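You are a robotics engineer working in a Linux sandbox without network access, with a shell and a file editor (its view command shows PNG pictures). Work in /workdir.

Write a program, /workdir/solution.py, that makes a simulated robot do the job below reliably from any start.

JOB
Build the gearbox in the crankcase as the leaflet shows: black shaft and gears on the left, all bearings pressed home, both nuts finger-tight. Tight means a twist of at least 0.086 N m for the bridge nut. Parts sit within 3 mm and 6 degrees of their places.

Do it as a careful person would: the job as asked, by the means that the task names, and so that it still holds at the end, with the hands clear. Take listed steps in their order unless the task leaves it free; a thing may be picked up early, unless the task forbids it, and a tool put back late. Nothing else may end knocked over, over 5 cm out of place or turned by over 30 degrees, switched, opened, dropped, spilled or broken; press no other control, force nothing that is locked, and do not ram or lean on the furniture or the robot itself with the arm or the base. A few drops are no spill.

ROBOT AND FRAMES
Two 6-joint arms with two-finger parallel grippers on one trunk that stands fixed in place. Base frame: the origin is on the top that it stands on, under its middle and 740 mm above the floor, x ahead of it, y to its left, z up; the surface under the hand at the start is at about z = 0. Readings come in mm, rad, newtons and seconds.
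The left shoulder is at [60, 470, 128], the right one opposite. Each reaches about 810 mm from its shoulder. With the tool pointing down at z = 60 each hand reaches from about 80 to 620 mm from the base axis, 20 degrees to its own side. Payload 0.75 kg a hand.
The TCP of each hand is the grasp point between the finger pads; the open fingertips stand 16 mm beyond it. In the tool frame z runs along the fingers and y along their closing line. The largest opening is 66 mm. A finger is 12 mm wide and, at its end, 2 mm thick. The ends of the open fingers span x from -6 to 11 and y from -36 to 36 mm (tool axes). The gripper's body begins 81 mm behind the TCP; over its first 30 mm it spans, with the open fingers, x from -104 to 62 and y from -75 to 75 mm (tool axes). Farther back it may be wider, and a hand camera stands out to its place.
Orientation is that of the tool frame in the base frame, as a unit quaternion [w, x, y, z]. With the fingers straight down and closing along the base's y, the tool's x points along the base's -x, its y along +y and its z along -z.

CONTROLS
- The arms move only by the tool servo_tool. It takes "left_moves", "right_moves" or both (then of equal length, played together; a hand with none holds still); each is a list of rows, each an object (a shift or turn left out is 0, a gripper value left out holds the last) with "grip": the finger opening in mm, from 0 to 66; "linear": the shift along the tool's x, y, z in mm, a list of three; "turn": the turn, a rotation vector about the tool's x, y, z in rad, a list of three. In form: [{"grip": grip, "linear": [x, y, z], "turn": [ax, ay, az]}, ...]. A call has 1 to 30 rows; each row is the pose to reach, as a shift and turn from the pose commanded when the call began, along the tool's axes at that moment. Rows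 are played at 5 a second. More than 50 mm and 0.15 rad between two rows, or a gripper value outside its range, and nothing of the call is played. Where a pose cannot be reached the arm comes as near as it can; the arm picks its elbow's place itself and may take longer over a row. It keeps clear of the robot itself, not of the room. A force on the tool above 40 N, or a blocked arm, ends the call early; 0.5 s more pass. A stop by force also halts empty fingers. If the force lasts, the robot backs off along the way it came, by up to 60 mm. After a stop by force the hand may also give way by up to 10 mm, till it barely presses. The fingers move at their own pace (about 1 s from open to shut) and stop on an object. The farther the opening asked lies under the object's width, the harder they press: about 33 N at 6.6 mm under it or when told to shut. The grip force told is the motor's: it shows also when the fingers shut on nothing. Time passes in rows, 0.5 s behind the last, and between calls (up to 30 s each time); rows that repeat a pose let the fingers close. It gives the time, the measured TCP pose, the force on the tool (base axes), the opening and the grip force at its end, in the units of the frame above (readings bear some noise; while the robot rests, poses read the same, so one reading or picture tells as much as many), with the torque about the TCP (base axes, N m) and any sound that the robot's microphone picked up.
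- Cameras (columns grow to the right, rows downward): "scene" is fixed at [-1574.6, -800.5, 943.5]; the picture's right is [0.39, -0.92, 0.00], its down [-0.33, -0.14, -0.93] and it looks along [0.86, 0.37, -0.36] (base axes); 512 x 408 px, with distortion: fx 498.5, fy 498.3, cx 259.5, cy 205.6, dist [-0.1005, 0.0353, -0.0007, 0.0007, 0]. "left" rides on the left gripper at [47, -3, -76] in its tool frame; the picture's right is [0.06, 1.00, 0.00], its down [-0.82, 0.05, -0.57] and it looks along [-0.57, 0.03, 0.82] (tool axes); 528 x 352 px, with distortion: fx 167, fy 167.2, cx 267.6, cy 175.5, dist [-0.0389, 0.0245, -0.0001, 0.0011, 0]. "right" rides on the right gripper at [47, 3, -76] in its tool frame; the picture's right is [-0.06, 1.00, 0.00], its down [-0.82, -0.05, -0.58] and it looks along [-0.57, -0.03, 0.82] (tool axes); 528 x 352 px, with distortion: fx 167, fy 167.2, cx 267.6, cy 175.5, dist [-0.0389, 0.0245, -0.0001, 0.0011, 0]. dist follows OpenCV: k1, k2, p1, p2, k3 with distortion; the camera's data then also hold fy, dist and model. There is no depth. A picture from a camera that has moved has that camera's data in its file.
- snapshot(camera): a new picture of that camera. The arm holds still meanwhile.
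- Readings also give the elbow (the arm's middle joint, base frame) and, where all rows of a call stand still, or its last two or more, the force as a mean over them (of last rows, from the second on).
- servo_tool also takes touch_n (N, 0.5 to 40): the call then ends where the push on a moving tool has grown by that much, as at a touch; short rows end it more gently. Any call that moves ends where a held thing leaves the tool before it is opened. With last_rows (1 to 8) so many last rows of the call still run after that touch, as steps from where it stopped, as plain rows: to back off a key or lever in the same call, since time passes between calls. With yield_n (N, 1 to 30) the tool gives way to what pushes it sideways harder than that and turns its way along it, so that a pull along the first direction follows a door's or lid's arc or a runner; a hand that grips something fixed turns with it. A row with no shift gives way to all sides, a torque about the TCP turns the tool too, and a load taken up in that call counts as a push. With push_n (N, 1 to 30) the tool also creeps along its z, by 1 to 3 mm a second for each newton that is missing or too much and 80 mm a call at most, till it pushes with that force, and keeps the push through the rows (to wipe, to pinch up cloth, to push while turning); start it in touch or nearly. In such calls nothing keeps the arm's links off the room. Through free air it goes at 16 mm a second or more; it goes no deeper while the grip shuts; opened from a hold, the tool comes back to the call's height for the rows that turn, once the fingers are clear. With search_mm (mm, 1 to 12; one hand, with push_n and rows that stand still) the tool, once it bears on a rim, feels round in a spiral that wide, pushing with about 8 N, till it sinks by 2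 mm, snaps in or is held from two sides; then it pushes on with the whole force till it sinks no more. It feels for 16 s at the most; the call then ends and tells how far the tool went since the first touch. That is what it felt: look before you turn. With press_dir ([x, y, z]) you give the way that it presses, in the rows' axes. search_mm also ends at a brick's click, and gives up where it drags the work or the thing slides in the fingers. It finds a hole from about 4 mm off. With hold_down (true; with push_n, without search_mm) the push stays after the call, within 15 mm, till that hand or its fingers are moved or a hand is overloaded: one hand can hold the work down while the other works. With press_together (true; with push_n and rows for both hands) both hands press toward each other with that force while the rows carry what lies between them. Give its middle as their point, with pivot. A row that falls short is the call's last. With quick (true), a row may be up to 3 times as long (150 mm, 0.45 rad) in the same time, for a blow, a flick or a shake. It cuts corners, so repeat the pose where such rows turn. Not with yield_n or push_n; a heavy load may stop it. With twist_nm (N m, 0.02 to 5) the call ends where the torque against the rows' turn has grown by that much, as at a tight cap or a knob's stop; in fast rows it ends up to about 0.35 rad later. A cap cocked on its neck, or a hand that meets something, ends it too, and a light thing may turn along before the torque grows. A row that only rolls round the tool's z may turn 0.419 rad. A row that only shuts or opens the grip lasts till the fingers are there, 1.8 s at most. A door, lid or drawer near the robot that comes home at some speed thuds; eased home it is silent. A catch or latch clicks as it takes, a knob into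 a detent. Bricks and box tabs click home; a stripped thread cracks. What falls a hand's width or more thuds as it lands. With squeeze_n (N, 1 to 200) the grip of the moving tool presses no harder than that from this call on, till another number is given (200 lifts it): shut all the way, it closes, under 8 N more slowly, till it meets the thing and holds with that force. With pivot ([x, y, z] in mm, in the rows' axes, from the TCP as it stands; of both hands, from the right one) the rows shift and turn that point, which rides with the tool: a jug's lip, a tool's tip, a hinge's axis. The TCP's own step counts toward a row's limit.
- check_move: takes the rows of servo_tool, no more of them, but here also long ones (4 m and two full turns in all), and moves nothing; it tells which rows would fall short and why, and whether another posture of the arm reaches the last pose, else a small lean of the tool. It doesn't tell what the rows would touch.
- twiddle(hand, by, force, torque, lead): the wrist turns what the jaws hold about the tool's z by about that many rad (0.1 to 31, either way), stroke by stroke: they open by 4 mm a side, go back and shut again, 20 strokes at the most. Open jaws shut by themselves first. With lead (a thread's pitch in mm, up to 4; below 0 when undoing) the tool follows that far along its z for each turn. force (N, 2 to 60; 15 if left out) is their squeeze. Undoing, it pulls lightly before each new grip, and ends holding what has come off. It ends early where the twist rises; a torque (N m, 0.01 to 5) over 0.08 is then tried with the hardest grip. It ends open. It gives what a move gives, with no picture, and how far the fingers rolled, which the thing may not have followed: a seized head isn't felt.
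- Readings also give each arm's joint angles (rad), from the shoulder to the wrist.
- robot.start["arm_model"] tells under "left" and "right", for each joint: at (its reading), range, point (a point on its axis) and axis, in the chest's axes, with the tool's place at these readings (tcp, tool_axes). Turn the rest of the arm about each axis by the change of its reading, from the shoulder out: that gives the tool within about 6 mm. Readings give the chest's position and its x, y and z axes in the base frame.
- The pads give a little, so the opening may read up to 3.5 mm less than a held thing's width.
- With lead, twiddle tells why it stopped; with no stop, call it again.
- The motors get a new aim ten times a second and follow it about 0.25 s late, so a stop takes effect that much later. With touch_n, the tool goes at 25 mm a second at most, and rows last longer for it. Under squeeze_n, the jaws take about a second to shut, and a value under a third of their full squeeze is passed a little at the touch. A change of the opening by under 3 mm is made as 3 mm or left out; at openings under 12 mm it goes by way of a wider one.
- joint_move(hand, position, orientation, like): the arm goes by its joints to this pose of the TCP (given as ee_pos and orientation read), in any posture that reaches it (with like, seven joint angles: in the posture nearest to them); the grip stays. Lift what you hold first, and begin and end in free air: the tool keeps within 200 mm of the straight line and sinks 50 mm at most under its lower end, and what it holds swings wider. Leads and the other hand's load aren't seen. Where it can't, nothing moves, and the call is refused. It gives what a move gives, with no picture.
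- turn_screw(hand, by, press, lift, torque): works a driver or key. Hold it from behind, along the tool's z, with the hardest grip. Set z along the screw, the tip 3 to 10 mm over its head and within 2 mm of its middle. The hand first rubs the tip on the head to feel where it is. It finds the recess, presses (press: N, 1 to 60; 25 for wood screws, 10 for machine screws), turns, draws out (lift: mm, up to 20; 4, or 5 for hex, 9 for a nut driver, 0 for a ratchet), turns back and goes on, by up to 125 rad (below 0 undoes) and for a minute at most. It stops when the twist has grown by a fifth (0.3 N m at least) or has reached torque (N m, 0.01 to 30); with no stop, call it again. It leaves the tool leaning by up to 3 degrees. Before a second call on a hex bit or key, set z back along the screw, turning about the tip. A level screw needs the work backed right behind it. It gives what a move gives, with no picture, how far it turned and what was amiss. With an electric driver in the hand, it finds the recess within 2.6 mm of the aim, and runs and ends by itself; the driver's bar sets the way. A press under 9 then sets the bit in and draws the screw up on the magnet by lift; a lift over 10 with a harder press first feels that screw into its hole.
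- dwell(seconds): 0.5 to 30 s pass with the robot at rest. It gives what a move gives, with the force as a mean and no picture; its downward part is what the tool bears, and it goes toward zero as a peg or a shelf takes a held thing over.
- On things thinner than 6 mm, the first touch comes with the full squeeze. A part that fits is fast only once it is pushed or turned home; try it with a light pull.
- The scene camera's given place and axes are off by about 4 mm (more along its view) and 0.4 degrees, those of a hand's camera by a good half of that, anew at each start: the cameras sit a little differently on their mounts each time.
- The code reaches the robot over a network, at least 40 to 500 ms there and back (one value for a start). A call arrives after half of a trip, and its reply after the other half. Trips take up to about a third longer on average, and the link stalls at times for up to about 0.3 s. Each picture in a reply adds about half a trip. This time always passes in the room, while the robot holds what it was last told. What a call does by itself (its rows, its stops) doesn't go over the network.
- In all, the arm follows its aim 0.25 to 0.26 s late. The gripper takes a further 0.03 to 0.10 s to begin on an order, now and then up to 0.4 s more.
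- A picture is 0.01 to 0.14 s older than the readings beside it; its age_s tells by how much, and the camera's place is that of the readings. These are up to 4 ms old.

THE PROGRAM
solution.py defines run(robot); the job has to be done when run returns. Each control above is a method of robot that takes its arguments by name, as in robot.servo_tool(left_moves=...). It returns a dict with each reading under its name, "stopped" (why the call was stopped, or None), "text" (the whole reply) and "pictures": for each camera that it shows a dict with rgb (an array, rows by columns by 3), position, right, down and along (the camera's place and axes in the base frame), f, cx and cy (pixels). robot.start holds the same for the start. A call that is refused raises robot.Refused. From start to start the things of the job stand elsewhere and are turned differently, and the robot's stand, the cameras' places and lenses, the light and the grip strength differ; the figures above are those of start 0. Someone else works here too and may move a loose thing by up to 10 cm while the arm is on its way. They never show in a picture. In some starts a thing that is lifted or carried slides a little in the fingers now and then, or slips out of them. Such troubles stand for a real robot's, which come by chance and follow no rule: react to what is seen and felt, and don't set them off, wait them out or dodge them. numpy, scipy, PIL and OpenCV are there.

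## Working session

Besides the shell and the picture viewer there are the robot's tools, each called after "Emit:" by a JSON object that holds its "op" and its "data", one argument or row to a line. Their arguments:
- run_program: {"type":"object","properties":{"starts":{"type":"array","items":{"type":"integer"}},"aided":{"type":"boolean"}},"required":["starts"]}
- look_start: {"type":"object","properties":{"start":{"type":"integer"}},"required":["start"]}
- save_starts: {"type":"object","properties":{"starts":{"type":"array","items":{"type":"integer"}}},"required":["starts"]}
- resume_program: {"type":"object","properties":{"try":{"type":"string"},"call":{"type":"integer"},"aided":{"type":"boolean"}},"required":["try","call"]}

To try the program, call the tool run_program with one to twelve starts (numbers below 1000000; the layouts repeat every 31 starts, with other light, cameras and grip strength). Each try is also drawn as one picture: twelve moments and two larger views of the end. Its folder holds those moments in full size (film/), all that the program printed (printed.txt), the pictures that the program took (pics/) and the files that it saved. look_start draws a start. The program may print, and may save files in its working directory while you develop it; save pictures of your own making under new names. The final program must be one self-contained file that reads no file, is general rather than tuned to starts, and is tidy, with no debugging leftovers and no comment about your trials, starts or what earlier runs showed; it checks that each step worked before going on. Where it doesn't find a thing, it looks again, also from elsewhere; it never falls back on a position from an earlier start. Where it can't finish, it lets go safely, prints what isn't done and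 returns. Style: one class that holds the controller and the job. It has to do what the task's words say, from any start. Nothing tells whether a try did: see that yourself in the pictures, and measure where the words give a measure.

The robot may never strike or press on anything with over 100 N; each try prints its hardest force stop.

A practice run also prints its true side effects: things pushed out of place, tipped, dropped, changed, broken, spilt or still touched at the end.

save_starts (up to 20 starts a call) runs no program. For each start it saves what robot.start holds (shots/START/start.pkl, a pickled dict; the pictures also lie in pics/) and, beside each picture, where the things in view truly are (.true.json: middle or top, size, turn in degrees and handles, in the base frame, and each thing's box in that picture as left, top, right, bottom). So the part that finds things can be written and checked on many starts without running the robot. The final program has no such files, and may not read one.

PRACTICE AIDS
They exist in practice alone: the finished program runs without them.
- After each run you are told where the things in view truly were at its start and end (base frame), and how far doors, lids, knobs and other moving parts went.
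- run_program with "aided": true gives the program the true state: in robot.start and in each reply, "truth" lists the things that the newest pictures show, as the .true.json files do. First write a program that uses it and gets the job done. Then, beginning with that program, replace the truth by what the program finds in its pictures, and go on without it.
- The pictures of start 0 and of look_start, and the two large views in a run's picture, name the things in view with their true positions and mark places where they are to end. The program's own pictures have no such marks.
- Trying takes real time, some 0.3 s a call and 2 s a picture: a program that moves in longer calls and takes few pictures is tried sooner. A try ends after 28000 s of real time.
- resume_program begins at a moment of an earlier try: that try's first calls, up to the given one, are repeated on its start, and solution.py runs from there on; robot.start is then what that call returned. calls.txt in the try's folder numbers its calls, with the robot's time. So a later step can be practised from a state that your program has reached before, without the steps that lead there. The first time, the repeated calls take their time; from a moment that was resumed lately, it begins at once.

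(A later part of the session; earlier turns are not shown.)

Emit:
{"op": "run_program", "data": {
  "starts": [2,4,9,12,13,15,14,3,1,6,8,18],
  "aided": true
}}

```text
start 2: the program ran to its end; ended at 1730 s after 1034 calls; force stops 0; side effects: none; picture: runs/049_start2/film.png
truly, at the start (base frame, mm): main shaft middle [565.0, 411.0, 42.0], turned -143.0 degrees; output shaft middle [412.0, 331.0, 56.0], turned -88.0 degrees; white ringed silver gear middle [234.0, -130.0, 6.0], turned -73.0 degrees; red ringed black gear middle [171.0, 328.0, 6.0], turned 68.0 degrees; red ringed silver gear middle [335.0, -2.0, 6.0], turned -151.0 degrees; yellow ringed black gear middle [112.0, 337.0, 6.0], turned 1.0 degrees; yellow ringed silver gear middle [128.0, -18.0, 6.0], turned 145.0 degrees; blue ringed black gear middle [178.0, 167.0, 6.0], turned -73.0 degrees; blue ringed silver gear middle [255.0, -239.0, 6.0], turned -49.0 degrees; brass spacer middle [412.0, 465.0, 4.0], turned 101.0 degrees; brass spacer middle [361.0, 470.0, 4.0], turned 2.0 degrees; bearing bridge middle [441.0, -205.0, 5.0], turned 39.0 degrees; front sprocket middle [144.0, -260.0, 6.0], turned 107.0 degrees; large bearing middle [253.0, 312.0, 5.0], turned 114.0 degrees; large bearing middle [332.0, 329.0, 5.0], turned -164.0 degrees; small bearing middle [317.0, 417.0, 4.0], turned -158.0 degrees
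truly, at the end (base frame, mm): main shaft middle [276.0, 171.0, 73.0], turned -172.0 degrees; output shaft middle [276.0, 129.0, 80.0], turned 170.0 degrees; white ringed silver gear middle [276.0, 129.0, 49.0], turned -68.0 degrees; blue ringed black gear middle [276.0, 171.0, 85.0], turned 32.0 degrees; bearing bridge middle [276.0, 150.0, 105.0], turned 90.0 degrees; front sprocket middle [276.0, 130.0, 118.0], turned 47.0 degrees; small bearing middle [276.0, 171.0, 108.0], turned 127.0 degrees; bridge nut middle [276.0, 68.0, 115.0], turned -1.0 degrees; shaft board middle [410.0, 366.0, 8.0], turned -89.0 degrees; box of nitrile gloves middle [656.0, -380.0, 33.0], turned -95.0 degrees; leaflet middle [561.0, 151.0, 133.0], turned -87.0 degrees
Trying again: the yellow silver gear slipped in the fingers.
Trying again: the yellow silver gear has stuck on its way in.
Trying again: the spacer is not where it was.
The gearbox is built.

start 4: the program ran to its end; ended at 1575 s after 733 calls; force stops 0; side effects: none; picture: runs/049_start4/film.png
truly, at the start (base frame, mm): main shaft middle [342.0, 293.0, 17.0], turned -79.0 degrees; output shaft middle [434.0, 242.0, 56.0], turned -84.0 degrees; white ringed silver gear middle [138.0, -14.0, 6.0], turned -20.0 degrees; red ringed black gear middle [150.0, 351.0, 6.0], turned 170.0 degrees; red ringed silver gear middle [425.0, -40.0, 6.0], turned -31.0 degrees; yellow ringed black gear middle [197.0, 580.0, 6.0], turned 93.0 degrees; yellow ringed silver gear middle [338.0, -6.0, 6.0], turned -87.0 degrees; blue ringed black gear middle [85.0, 265.0, 6.0], turned -136.0 degrees; blue ringed silver gear middle [224.0, -66.0, 6.0], turned -77.0 degrees; brass spacer middle [336.0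, 641.0, 4.0], turned -102.0 degrees; bearing bridge middle [503.0, -238.0, 5.0], turned 119.0 degrees; front sprocket middle [145.0, 91.0, 6.0], turned -103.0 degrees; large bearing middle [316.0, 294.0, 5.0], turned -122.0 degrees; large bearing middle [292.0, 360.0, 5.0], turned 144.0 degrees; small bearing middle [290.0, 431.0, 4.0], turned 55.0 degrees; bridge nut middle [278.0, -156.0, 5.0], turned 166.0 degrees
truly, at the end (base frame, mm): main shaft middle [392.0, 416.0, 11.0], turned -74.0 degrees; output shaft middle [434.0, 242.0, 56.0], turned -84.0 degrees; white ringed silver gear middle [138.0, -14.0, 6.0], turned -20.0 degrees; red ringed black gear middle [150.0, 351.0, 6.0], turned 170.0 degrees; red ringed silver gear middle [425.0, -40.0, 6.0], turned -31.0 degrees; yellow ringed silver gear middle [338.0, -6.0, 6.0], turned -87.0 degrees; blue ringed black gear middle [85.0, 265.0, 6.0], turned -136.0 degrees; blue ringed silver gear middle [224.0, -66.0, 6.0], turned -77.0 degrees; brass spacer middle [517.0, 514.0, 4.0], turned 38.0 degrees; bearing bridge middle [503.0, -238.0, 5.0], turned 119.0 degrees; front sprocket middle [145.0, 91.0, 6.0], turned -103.0 degrees; large bearing middle [327.0, 202.0, 46.0], turned -47.0 degrees; small bearing middle [290.0, 431.0, 4.0], turned 55.0 degrees; bridge nut middle [278.0, -156.0, 5.0], turned 166.0 degrees; bridge nut middle [331.0, -251.0, 5.0], turned -87.0 degrees; shaft board middle [430.0, 276.0, 8.0], turned -84.0 degrees
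Trying again: the large bearing slipped in the fingers.
Trying again: the large bearing was not found.
Trying again: the large bearing was not found.
Trying again: the large bearing was not found.
Trying again: the large bearing was not found.
Not fitted: large bearing, output shaft, main shaft, white gear, red silver gear, red black gear, yellow silver gear, yellow black gear, blue silver gear, blue black gear, spacer, spacer, bridge, small bearing, small bearing, nut, nut, sprocket.

start 9: the program ran to its end; ended at 1805 s after 985 calls; force stops 0; side effects: gb sprocket is still touched; picture: runs/049_start9/film.png
truly, at the start (base frame, mm): main shaft middle [458.0, 228.0, 42.0], turned 139.0 degrees; output shaft middle [400.0, 192.0, 56.0], turned -85.0 degrees; white ringed silver gear middle [172.0, -199.0, 6.0], turned 105.0 degrees; red ringed black gear middle [185.0, 271.0, 6.0], turned 82.0 degrees; red ringed silver gear middle [270.0, -266.0, 6.0], turned 116.0 degrees; yellow ringed black gear middle [46.0, 223.0, 6.0], turned -19.0 degrees; yellow ringed silver gear middle [293.0, -140.0, 6.0], turned -106.0 degrees; blue ringed black gear middle [148.0, 170.0, 6.0], turned 159.0 degrees; blue ringed silver gear middle [125.0, -281.0, 6.0], turned -164.0 degrees; brass spacer middle [248.0, 341.0, 4.0], turned -30.0 degrees; bearing bridge middle [415.0, -422.0, 5.0], turned -174.0 degrees; front sprocket middle [192.0, -450.0, 6.0], turned 143.0 degrees; large bearing middle [286.0, 144.0, 5.0], turned -138.0 degrees; large bearing middle [324.0, 242.0, 5.0], turned -77.0 degrees; small bearing middle [321.0, 309.0, 4.0], turned 5.0 degrees; bridge nut middle [437.0, -308.0, 5.0], turned -112.0 degrees
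truly, at the end (base frame, mm): main shaft middle [276.0, 21.0, 73.0], turned 88.0 degrees; output shaft middle [276.0, -21.0, 80.0], turned -110.0 degrees; white ringed silver gear middle [276.0, -21.0, 49.0], turned 95.0 degrees; red ringed silver gear middle [276.0, -21.0, 61.0], turned 127.0 degrees; yellow ringed silver gear middle [276.0, -21.0, 73.0], turned -145.0 degrees; blue ringed black gear middle [276.0, 21.0, 85.0], turned 154.0 degrees; blue ringed silver gear middle [276.0, -21.0, 85.0], turned -142.0 degrees; bearing bridge middle [276.0, 0.0, 105.0], turned -90.0 degrees; front sprocket middle [276.0, -22.0, 130.0], turned -118.0 degrees; small bearing middle [276.0, 21.0, 108.0], turned -46.0 degrees; bridge nut middle [276.0, -82.0, 115.0], turned -34.0 degrees; small bearing middle [276.0, -21.0, 108.0], turned -29.0 degrees; bridge nut middle [276.0, 82.0, 115.0], turned -162.0 degrees; shaft board middle [396.0, 228.0, 8.0], turned -85.0 degrees; leaflet middle [613.0, -37.0, 133.0], turned -87.0 degrees
Trying again: the red silver gear slipped in the fingers.
Trying again: the small bearing slipped in the fingers.
Trying again: the sprocket slipped in the fingers.
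Trying again: the right arm is at the end of its reach.
]
          ~~~~~~~~~~^^^^^^^^^^^^^^^^^^^^^^^^^^^^^
  File "/workdir/gearbox.py", line 1051, in lower
    self.play(arm, [np.where(still, held, angles + ways * DEAD_BAND)], **{"stride": 10, **options})
    ~~~~~~~~~^^^^^^^^^^^^^^^^^^^^^^^^^^^^^^^^^^^^^^^^^^^^^^^^^^^^^^^^^^^^^^^^^^^^^^^^^^^^^^^^^^^^^^
  File "/workdir/gearbox.py", line 990, in play
    stopped = self.call("servo_tool", **{arm.side + "_moves": rows}, **options)
  File "/workdir/dev.py", line 17, in call
    if s.robot.t>s.cap: raise SystemExit('time cap')
                        ^^^^^^^^^^^^^^^^^^^^^^^^^^^^
SystemExit: time cap

start 12: the program ran to its end; ended at 1650 s after 815 calls; force stops 0; side effects: none; picture: runs/049_start12/film.png
truly, at the start (base frame, mm): main shaft middle [513.0, 306.0, 42.0], turned -141.0 degrees; output shaft middle [379.0, 249.0, 56.0], turned -93.0 degrees; white ringed silver gear middle [204.0, -146.0, 6.0], turned 151.0 degrees; red ringed black gear middle [204.0, 357.0, 6.0], turned 21.0 degrees; red ringed silver gear middle [401.0, -109.0, 6.0], turned -96.0 degrees; yellow ringed black gear middle [268.0, 461.0, 6.0], turned 2.0 degrees; yellow ringed silver gear middle [304.0, -113.0, 6.0], turned 101.0 degrees; blue ringed black gear middle [73.0, 187.0, 6.0], turned 50.0 degrees; blue ringed silver gear middle [174.0, -254.0, 6.0], turned 150.0 degrees; brass spacer middle [144.0, 249.0, 4.0], turned -50.0 degrees; bearing bridge middle [507.0, -243.0, 5.0], turned -1.0 degrees; front sprocket middle [375.0, -354.0, 6.0], turned 71.0 degrees; large bearing middle [227.0, 270.0, 5.0], turned -117.0 degrees; large bearing middle [315.0, 349.0, 5.0], turned -116.0 degrees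; small bearing middle [421.0, 432.0, 4.0], turned -115.0 degrees; bridge nut middle [291.0, -240.0, 5.0], turned -179.0 degrees
truly, at the end (base frame, mm): main shaft middle [276.0, 121.0, 73.0], turned 160.0 degrees; output shaft middle [276.0, 80.0, 80.0], turned -92.0 degrees; white ringed silver gear middle [276.0, 79.0, 49.0], turned 162.0 degrees; red ringed silver gear middle [276.0, 79.0, 61.0], turned -28.0 degrees; yellow ringed silver gear middle [276.0, 80.0, 73.0], turned 99.0 degrees; blue ringed black gear middle [276.0, 121.0, 85.0], turned 81.0 degrees; blue ringed silver gear middle [276.0, 80.0, 85.0], turned 136.0 degrees; bearing bridge middle [276.0, 100.0, 105.0], turned 90.0 degrees; front sprocket middle [276.0, 80.0, 118.0], turned 25.0 degrees; small bearing middle [276.0, 121.0, 108.0], turned 169.0 degrees; bridge nut middle [276.0, 18.0, 115.0], turned 148.0 degrees; shaft board middle [381.0, 284.0, 8.0], turned -93.0 degrees; box of nitrile gloves middle [656.0, -430.0, 33.0], turned -95.0 degrees
Trying again: the bridge slipped in the fingers.
The gearbox is built.

start 13: the program ran to its end; ended at 1646 s after 930 calls; force stops 0; side effects: none; picture: runs/049_start13/film.png
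truly, at the start (base frame, mm): main shaft middle [405.0, 359.0, 49.0], turned -97.0 degrees; output shaft middle [397.0, 289.0, 56.0], turned -97.0 degrees; white ringed silver gear middle [335.0, -57.0, 6.0], turned 5.0 degrees; red ringed black gear middle [183.0, 379.0, 6.0], turned -172.0 degrees; red ringed silver gear middle [383.0, 94.0, 6.0], turned 61.0 degrees; yellow ringed black gear middle [116.0, 595.0, 6.0], turned -78.0 degrees; yellow ringed silver gear middle [229.0, -23.0, 6.0], turned 80.0 degrees; blue ringed black gear middle [132.0, 224.0, 6.0], turned 32.0 degrees; blue ringed silver gear middle [249.0, -106.0, 6.0], turned -177.0 degrees; brass spacer middle [397.0, 623.0, 4.0], turned 1.0 degrees; brass spacer middle [274.0, 297.0, 4.0], turned -107.0 degrees; bearing bridge middle [557.0, -152.0, 5.0], turned -22.0 degrees; front sprocket middle [131.0, 45.0, 6.0], turned 87.0 degrees; large bearing middle [330.0, 294.0, 5.0], turned -114.0 degrees; large bearing middle [339.0, 411.0, 5.0], turned 175.0 degrees; small bearing middle [418.0, 452.0, 4.0], turned -92.0 degrees
truly, at the end (base frame, mm): main shaft middle [276.0, 170.0, 73.0], turned -149.0 degrees; output shaft middle [276.0, 129.0, 80.0], turned -93.0 degrees; white ringed silver gear middle [276.0, 129.0, 49.0], turned -1.0 degrees; red ringed silver gear middle [276.0, 129.0, 61.0], turned 20.0 degrees; yellow ringed black gear middle [276.0, 170.0, 73.0], turned 161.0 degrees; yellow ringed silver gear middle [276.0, 129.0, 73.0], turned 99.0 degrees; blue ringed black gear middle [276.0, 170.0, 85.0], turned 140.0 degrees; blue ringed silver gear middle [276.0, 129.0, 85.0], turned -175.0 degrees; bearing bridge middle [276.0, 150.0, 105.0], turned 90.0 degrees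; front sprocket middle [276.0, 130.0, 118.0], turned 25.0 degrees; small bearing middle [276.0, 171.0, 108.0], turned 147.0 degrees; bridge nut middle [276.0, 68.0, 115.0], turned -92.0 degrees; shaft board middle [400.0, 324.0, 8.0], turned -96.0 degrees; leaflet middle [562.0, 214.0, 133.0], turned -95.0 degrees; box of nitrile gloves middle [656.0, -380.0, 33.0], turned -95.0 degrees
The gearbox is built.

start 15: the program ran to its end; ended at 1391 s after 832 calls; force stops 0; side effects: none; picture: runs/049_start15/film.png
truly, at the start (base frame, mm): main shaft middle [407.0, 408.0, 11.0], turned -155.0 degrees; output shaft middle [378.0, 238.0, 56.0], turned -84.0 degrees; white ringed silver gear middle [43.0, -104.0, 6.0], turned -114.0 degrees; red ringed black gear middle [166.0, 351.0, 6.0], turned -63.0 degrees; red ringed silver gear middle [264.0, -76.0, 6.0], turned -144.0 degrees; yellow ringed black gear middle [265.0, 470.0, 6.0], turned 80.0 degrees; yellow ringed silver gear middle [171.0, -73.0, 6.0], turned -47.0 degrees; blue ringed black gear middle [54.0, 222.0, 6.0], turned 52.0 degrees; blue ringed silver gear middle [19.0, -191.0, 6.0], turned -132.0 degrees; brass spacer middle [198.0, 538.0, 4.0], turned 110.0 degrees; brass spacer middle [462.0, 339.0, 4.0], turned -121.0 degrees; bearing bridge middle [313.0, -420.0, 5.0], turned -130.0 degrees; front sprocket middle [359.0, -133.0, 6.0], turned -64.0 degrees; large bearing middle [229.0, 280.0, 5.0], turned -141.0 degrees; large bearing middle [164.0, 263.0, 5.0], turned -119.0 degrees; small bearing middle [191.0, 444.0, 4.0], turned 122.0 degrees
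truly, at the end (base frame, mm): main shaft middle [226.0, 121.0, 73.0], turned -25.0 degrees; output shaft middle [226.0, 79.0, 80.0], turned -12.0 degrees; white ringed silver gear middle [226.0, 79.0, 49.0], turned -109.0 degrees; red ringed silver gear middle [226.0, 79.0, 61.0], turned -118.0 degrees; yellow ringed silver gear middle [226.0, 79.0, 73.0], turned -37.0 degrees; blue ringed silver gear middle [226.0, 79.0, 85.0], turned -159.0 degrees; bearing bridge middle [226.0, 100.0, 105.0], turned -90.0 degrees; front sprocket middle [225.0, 80.0, 118.0], turned 165.0 degrees; small bearing middle [226.0, 121.0, 108.0], turned 122.0 degrees; bridge nut middle [226.0, 18.0, 115.0], turned -85.0 degrees; shaft board middle [376.0, 271.0, 8.0], turned -84.0 degrees; box of nitrile gloves middle [606.0, -430.0, 33.0], turned -95.0 degrees
Trying again: the red black gear is not where it was.
The gearbox is built.

start 14: the program ran to its end; ended at 1611 s after 804 calls; force stops 0; side effects: none; picture: runs/049_start14/film.png
truly, at the start (base frame, mm): main shaft middle [458.0, 136.0, 42.0], turned -152.0 degrees; output shaft middle [406.0, 35.0, 56.0], turned -90.0 degrees; white ringed silver gear middle [91.0, -311.0, 6.0], turned -103.0 degrees; red ringed black gear middle [244.0, 16.0, 6.0], turned -74.0 degrees; red ringed silver gear middle [297.0, -295.0, 6.0], turned 49.0 degrees; yellow ringed black gear middle [156.0, 198.0, 6.0], turned 27.0 degrees; yellow ringed silver gear middle [89.0, -182.0, 6.0], turned -163.0 degrees; blue ringed black gear middle [163.0, -2.0, 6.0], turned -61.0 degrees; blue ringed silver gear middle [190.0, -354.0, 6.0], turned 34.0 degrees; brass spacer middle [445.0, -29.0, 4.0], turned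 -43.0 degrees; bearing bridge middle [157.0, -640.0, 5.0], turned 161.0 degrees; front sprocket middle [407.0, -417.0, 6.0], turned -122.0 degrees; large bearing middle [333.0, -19.0, 5.0], turned -83.0 degrees; large bearing middle [283.0, 83.0, 5.0], turned 22.0 degrees; small bearing middle [313.0, 141.0, 4.0], turned -81.0 degrees; bridge nut middle [385.0, -333.0, 5.0], turned 109.0 degrees
truly, at the end (base frame, mm): main shaft middle [276.0, -129.0, 73.0], turned 165.0 degrees; output shaft middle [276.0, -171.0, 80.0], turned 177.0 degrees; white ringed silver gear middle [276.0, -171.0, 49.0], turned -102.0 degrees; red ringed silver gear middle [276.0, -171.0, 61.0], turned 12.0 degrees; yellow ringed silver gear middle [276.0, -171.0, 73.0], turned 163.0 degrees; blue ringed silver gear middle [276.0, -171.0, 85.0], turned 80.0 degrees; bearing bridge middle [276.0, -150.0, 105.0], turned -90.0 degrees; front sprocket middle [276.0, -171.0, 118.0], turned -6.0 degrees; small bearing middle [276.0, -129.0, 108.0], turned 157.0 degrees; bridge nut middle [276.0, -232.0, 115.0], turned -109.0 degrees; leaflet middle [609.0, -185.0, 133.0], turned -89.0 degrees; shaft board middle [405.0, 68.0, 8.0], turned -91.0 degrees
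Trying again: the yellow black gear is not where it was.
The gearbox is built.

start 3: the program ran to its end; ended at 1426 s after 856 calls; force stops 0; side effects: none; picture: runs/049_start3/film.png
truly, at the start (base frame, mm): main shaft middle [464.0, 393.0, 42.0], turned -98.0 degrees; output shaft middle [403.0, 274.0, 56.0], turned -94.0 degrees; white ringed silver gear middle [224.0, -123.0, 6.0], turned -91.0 degrees; red ringed black gear middle [196.0, 369.0, 6.0], turned 77.0 degrees; red ringed silver gear middle [282.0, -13.0, 6.0], turned -23.0 degrees; yellow ringed black gear middle [267.0, 516.0, 6.0], turned -18.0 degrees; yellow ringed silver gear middle [107.0, 12.0, 6.0], turned -33.0 degrees; blue ringed black gear middle [223.0, 300.0, 6.0], turned -108.0 degrees; blue ringed silver gear middle [209.0, -231.0, 6.0], turned -103.0 degrees; brass spacer middle [182.0, 427.0, 4.0], turned 9.0 degrees; brass spacer middle [472.0, 437.0, 4.0], turned 19.0 degrees; bearing bridge middle [425.0, -109.0, 5.0], turned -93.0 degrees; front sprocket middle [335.0, -106.0, 6.0], turned 88.0 degrees; large bearing middle [298.0, 299.0, 5.0], turned 152.0 degrees; large bearing middle [322.0, 425.0, 5.0], turned 115.0 degrees; small bearing middle [380.0, 419.0, 4.0], turned -9.0 degrees
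truly, at the end (base frame, mm): main shaft middle [276.0, 171.0, 73.0], turned 161.0 degrees; output shaft middle [276.0, 129.0, 80.0], turned -58.0 degrees; white ringed silver gear middle [276.0, 129.0, 49.0], turned -78.0 degrees; red ringed silver gear middle [276.0, 129.0, 61.0], turned -28.0 degrees; yellow ringed silver gear middle [276.0, 129.0, 73.0], turned -63.0 degrees; blue ringed black gear middle [276.0, 171.0, 85.0], turned -96.0 degrees; blue ringed silver gear middle [276.0, 129.0, 85.0], turned -86.0 degrees; bearing bridge middle [276.0, 150.0, 105.0], turned -90.0 degrees; front sprocket middle [276.0, 129.0, 118.0], turned -1.0 degrees; small bearing middle [276.0, 170.0, 108.0], turned -38.0 degrees; bridge nut middle [276.0, 68.0, 115.0], turned -33.0 degrees; box of nitrile gloves middle [656.0, -380.0, 33.0], turned -95.0 degrees; leaflet middle [589.0, 140.0, 133.0], turned -97.0 degrees
Trying again: the blue silver gear is not where it was.
The gearbox is built.

start 1: the program ran to its end; ended at 1357 s after 580 calls; force stops 0; side effects: gb gear on the floor; gb gear was dropped, not set down; gb gear was dropped, not set down; gb gear was dropped, not set down; gb gear was dropped, not set down; gb bridge was dropped, not set down; picture: runs/049_start1/film.png
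truly, at the start (base frame, mm): main shaft middle [392.0, 263.0, 42.0], turned 76.0 degrees; output shaft middle [430.0, 75.0, 56.0], turned -93.0 degrees; white ringed silver gear middle [223.0, -298.0, 6.0], turned -30.0 degrees; red ringed black gear middle [138.0, 159.0, 6.0], turned 148.0 degrees; red ringed silver gear middle [386.0, -227.0, 6.0], turned 167.0 degrees; yellow ringed black gear middle [177.0, 318.0, 6.0], turned -81.0 degrees; yellow ringed silver gear middle [98.0, -72.0, 6.0], turned -90.0 degrees; blue ringed black gear middle [123.0, 64.0, 6.0], turned 171.0 degrees; blue ringed silver gear middle [251.0, -418.0, 6.0], turned 129.0 degrees; brass spacer middle [428.0, 323.0, 4.0], turned -95.0 degrees; brass spacer middle [382.0, 363.0, 4.0], turned 3.0 degrees; bearing bridge middle [530.0, -347.0, 5.0], turned -155.0 degrees; front sprocket middle [199.0, -547.0, 6.0], turned -92.0 degrees; large bearing middle [238.0, 119.0, 5.0], turned -27.0 degrees; large bearing middle [317.0, 187.0, 5.0], turned -96.0 degrees; small bearing middle [315.0, 126.0, 4.0], turned -117.0 degrees
truly, at the end (base frame, mm): 
Trying again: the large bearing slipped in the fingers.
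Trying again: the large bearing is not where it was.
The gearbox is built.

start 6: the program ran to its end; ended at 1355 s after 591 calls; force stops 1, the hardest at 40 N; side effects: none; picture: runs/049_start6/film.png
truly, at the start (base frame, mm): main shaft middle [338.0, 130.0, 42.0], turned 59.0 degrees; output shaft middle [436.0, 142.0, 56.0], turned -78.0 degrees; white ringed silver gear middle [199.0, -329.0, 6.0], turned -104.0 degrees; red ringed black gear middle [186.0, 145.0, 6.0], turned -133.0 degrees; red ringed silver gear middle [382.0, -216.0, 6.0], turned -109.0 degrees; yellow ringed black gear middle [136.0, 322.0, 6.0], turned 27.0 degrees; yellow ringed silver gear middle [278.0, -243.0, 6.0], turned 169.0 degrees; blue ringed black gear middle [155.0, -75.0, 6.0], turned 56.0 degrees; blue ringed silver gear middle [216.0, -423.0, 6.0], turned -45.0 degrees; brass spacer middle [162.0, 256.0, 4.0], turned 121.0 degrees; brass spacer middle [518.0, 346.0, 4.0], turned -175.0 degrees; bearing bridge middle [386.0, -446.0, 5.0], turned -88.0 degrees; front sprocket middle [127.0, -197.0, 6.0], turned 131.0 degrees; large bearing middle [237.0, 86.0, 5.0], turned 171.0 degrees; large bearing middle [261.0, 238.0, 5.0], turned -84.0 degrees; small bearing middle [412.0, 270.0, 4.0], turned -87.0 degrees
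truly, at the end (base frame, mm): main shaft middle [276.0, -29.0, 73.0], turned 28.0 degrees; output shaft middle [276.0, -71.0, 80.0], turned -93.0 degrees; white ringed silver gear middle [276.0, -71.0, 49.0], turned -52.0 degrees; red ringed black gear middle [242.0, 25.0, 36.0], turned -140.0 degrees; red ringed silver gear middle [276.0, -70.0, 61.0], turned -139.0 degrees; yellow ringed black gear middle [215.0, 200.0, 6.0], turned 78.0 degrees; yellow ringed silver gear middle [273.0, -234.0, 6.0], turned 177.0 degrees; blue ringed black gear middle [276.0, -28.0, 101.0], turned 129.0 degrees; blue ringed silver gear middle [306.0, -273.0, 6.0], turned -5.0 degrees; brass spacer middle [223.0, 139.0, 4.0], turned 94.0 degrees; brass spacer middle [340.0, -31.0, 34.0], turned 136.0 degrees; bearing bridge middle [326.0, -79.0, 47.0], turned -86.0 degrees; front sprocket middle [122.0, -196.0, 6.0], turned 136.0 degrees; large bearing middle [276.0, -29.0, 35.0], turned -157.0 degrees; small bearing middle [303.0, 145.0, 4.0], turned -81.0 degrees; bridge nut middle [178.0, 2.0, 5.0], turned 87.0 degrees
The gearbox is built.

start 8: the program ran to its end; ended at 1143 s after 596 calls; force stops 0; side effects: none; picture: runs/049_start8/film.png
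truly, at the start (base frame, mm): main shaft middle [486.0, 348.0, 42.0], turned -43.0 degrees; output shaft middle [431.0, 199.0, 56.0], turned -110.0 degrees; white ringed silver gear middle [94.0, -212.0, 6.0], turned -42.0 degrees; red ringed black gear middle [265.0, 226.0, 6.0], turned 78.0 degrees; red ringed silver gear middle [417.0, -28.0, 6.0], turned -161.0 degrees; yellow ringed black gear middle [172.0, 369.0, 6.0], turned -170.0 degrees; yellow ringed silver gear middle [123.0, -87.0, 6.0], turned 25.0 degrees; blue ringed black gear middle [108.0, 106.0, 6.0], turned -157.0 degrees; blue ringed silver gear middle [226.0, -262.0, 6.0], turned -23.0 degrees; brass spacer middle [404.0, 519.0, 4.0], turned -50.0 degrees; brass spacer middle [362.0, 337.0, 4.0], turned 102.0 degrees; bearing bridge middle [506.0, -231.0, 5.0], turned 104.0 degrees; front sprocket middle [383.0, -166.0, 6.0], turned -86.0 degrees; large bearing middle [475.0, 67.0, 5.0], turned 169.0 degrees; large bearing middle [281.0, 298.0, 5.0], turned 51.0 degrees; small bearing middle [358.0, 404.0, 4.0], turned 56.0 degrees
truly, at the end (base frame, mm): main shaft middle [276.0, 71.0, 73.0], turned -147.0 degrees; output shaft middle [276.0, 29.0, 80.0], turned -124.0 degrees; white ringed silver gear middle [276.0, 30.0, 49.0], turned -88.0 degrees; red ringed silver gear middle [276.0, 29.0, 61.0], turned -142.0 degrees; yellow ringed black gear middle [276.0, 71.0, 73.0], turned 11.0 degrees; yellow ringed silver gear middle [276.0, 29.0, 73.0], turned 42.0 degrees; blue ringed black gear middle [117.0, 91.0, 6.0], turned 117.0 degrees; blue ringed silver gear middle [217.0, -281.0, 6.0], turned 127.0 degrees; brass spacer middle [297.0, 124.0, 34.0], turned 125.0 degrees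; bearing bridge middle [323.0, 53.0, 47.0], turned 101.0 degrees; front sprocket middle [124.0, 58.0, 11.0], turned -45.0 degrees; small bearing middle [397.0, 343.0, 4.0], turned 40.0 degrees; bridge nut middle [148.0, 23.0, 5.0], turned 151.0 degrees; small bearing middle [343.0, 267.0, 4.0], turned 22.0 degrees; bridge nut middle [322.0, -78.0, 5.0], turned -93.0 degrees; shaft board middle [443.0, 233.0, 8.0], turned -110.0 degrees
The gearbox is built.

start 18: the program ran to its end; ended at 1102 s after 570 calls; force stops 0; side effects: none; picture: runs/049_start18/film.png
truly, at the start (base frame, mm): output shaft middle [391.0, 252.0, 56.0], turned -85.0 degrees; white ringed silver gear middle [266.0, -283.0, 6.0], turned 136.0 degrees; red ringed black gear middle [236.0, 260.0, 6.0], turned -41.0 degrees; red ringed silver gear middle [337.0, -136.0, 6.0], turned -51.0 degrees; yellow ringed black gear middle [280.0, 487.0, 6.0], turned -43.0 degrees; yellow ringed silver gear middle [143.0, -47.0, 6.0], turned 170.0 degrees; blue ringed black gear middle [109.0, 70.0, 6.0], turned 174.0 degrees; blue ringed silver gear middle [87.0, -254.0, 6.0], turned 50.0 degrees; brass spacer middle [321.0, 193.0, 4.0], turned -110.0 degrees; bearing bridge middle [484.0, -282.0, 5.0], turned 26.0 degrees; front sprocket middle [188.0, -154.0, 6.0], turned 149.0 degrees; large bearing middle [375.0, 192.0, 5.0], turned -87.0 degrees; large bearing middle [234.0, 196.0, 5.0], turned 54.0 degrees; small bearing middle [298.0, 369.0, 4.0], turned -66.0 degrees; bridge nut middle [267.0, -188.0, 5.0], turned -56.0 degrees; small bearing middle [343.0, 435.0, 4.0], turned 16.0 degrees
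truly, at the end (base frame, mm): main shaft middle [276.0, 70.0, 73.0], turned -127.0 degrees; output shaft middle [276.0, 29.0, 80.0], turned -115.0 degrees; white ringed silver gear middle [276.0, 29.0, 49.0], turned 166.0 degrees; red ringed black gear middle [276.0, 70.0, 61.0], turned -101.0 degrees; red ringed silver gear middle [276.0, 29.0, 61.0], turned -48.0 degrees; yellow ringed black gear middle [276.0, 70.0, 73.0], turned -89.0 degrees; yellow ringed silver gear middle [276.0, 29.0, 73.0], turned 166.0 degrees; blue ringed black gear middle [276.0, 70.0, 85.0], turned -165.0 degrees; blue ringed silver gear middle [276.0, 29.0, 85.0], turned 65.0 degrees; bearing bridge middle [341.0, -421.0, 5.0], turned 9.0 degrees; front sprocket middle [145.0, 0.0, 12.0], turned 92.0 degrees; large bearing middle [276.0, 71.0, 35.0], turned 142.0 degrees; bridge nut middle [126.0, -21.0, 7.0], turned -34.0 degrees; small bearing middle [311.0, 46.0, 34.0], turned 7.0 degrees; bridge nut middle [307.0, -202.0, 5.0], turned 129.0 degrees; shaft board middle [388.0, 286.0, 8.0], turned -86.0 degrees
Trying again: the large bearing is not where it was.
The gearbox is built.
```

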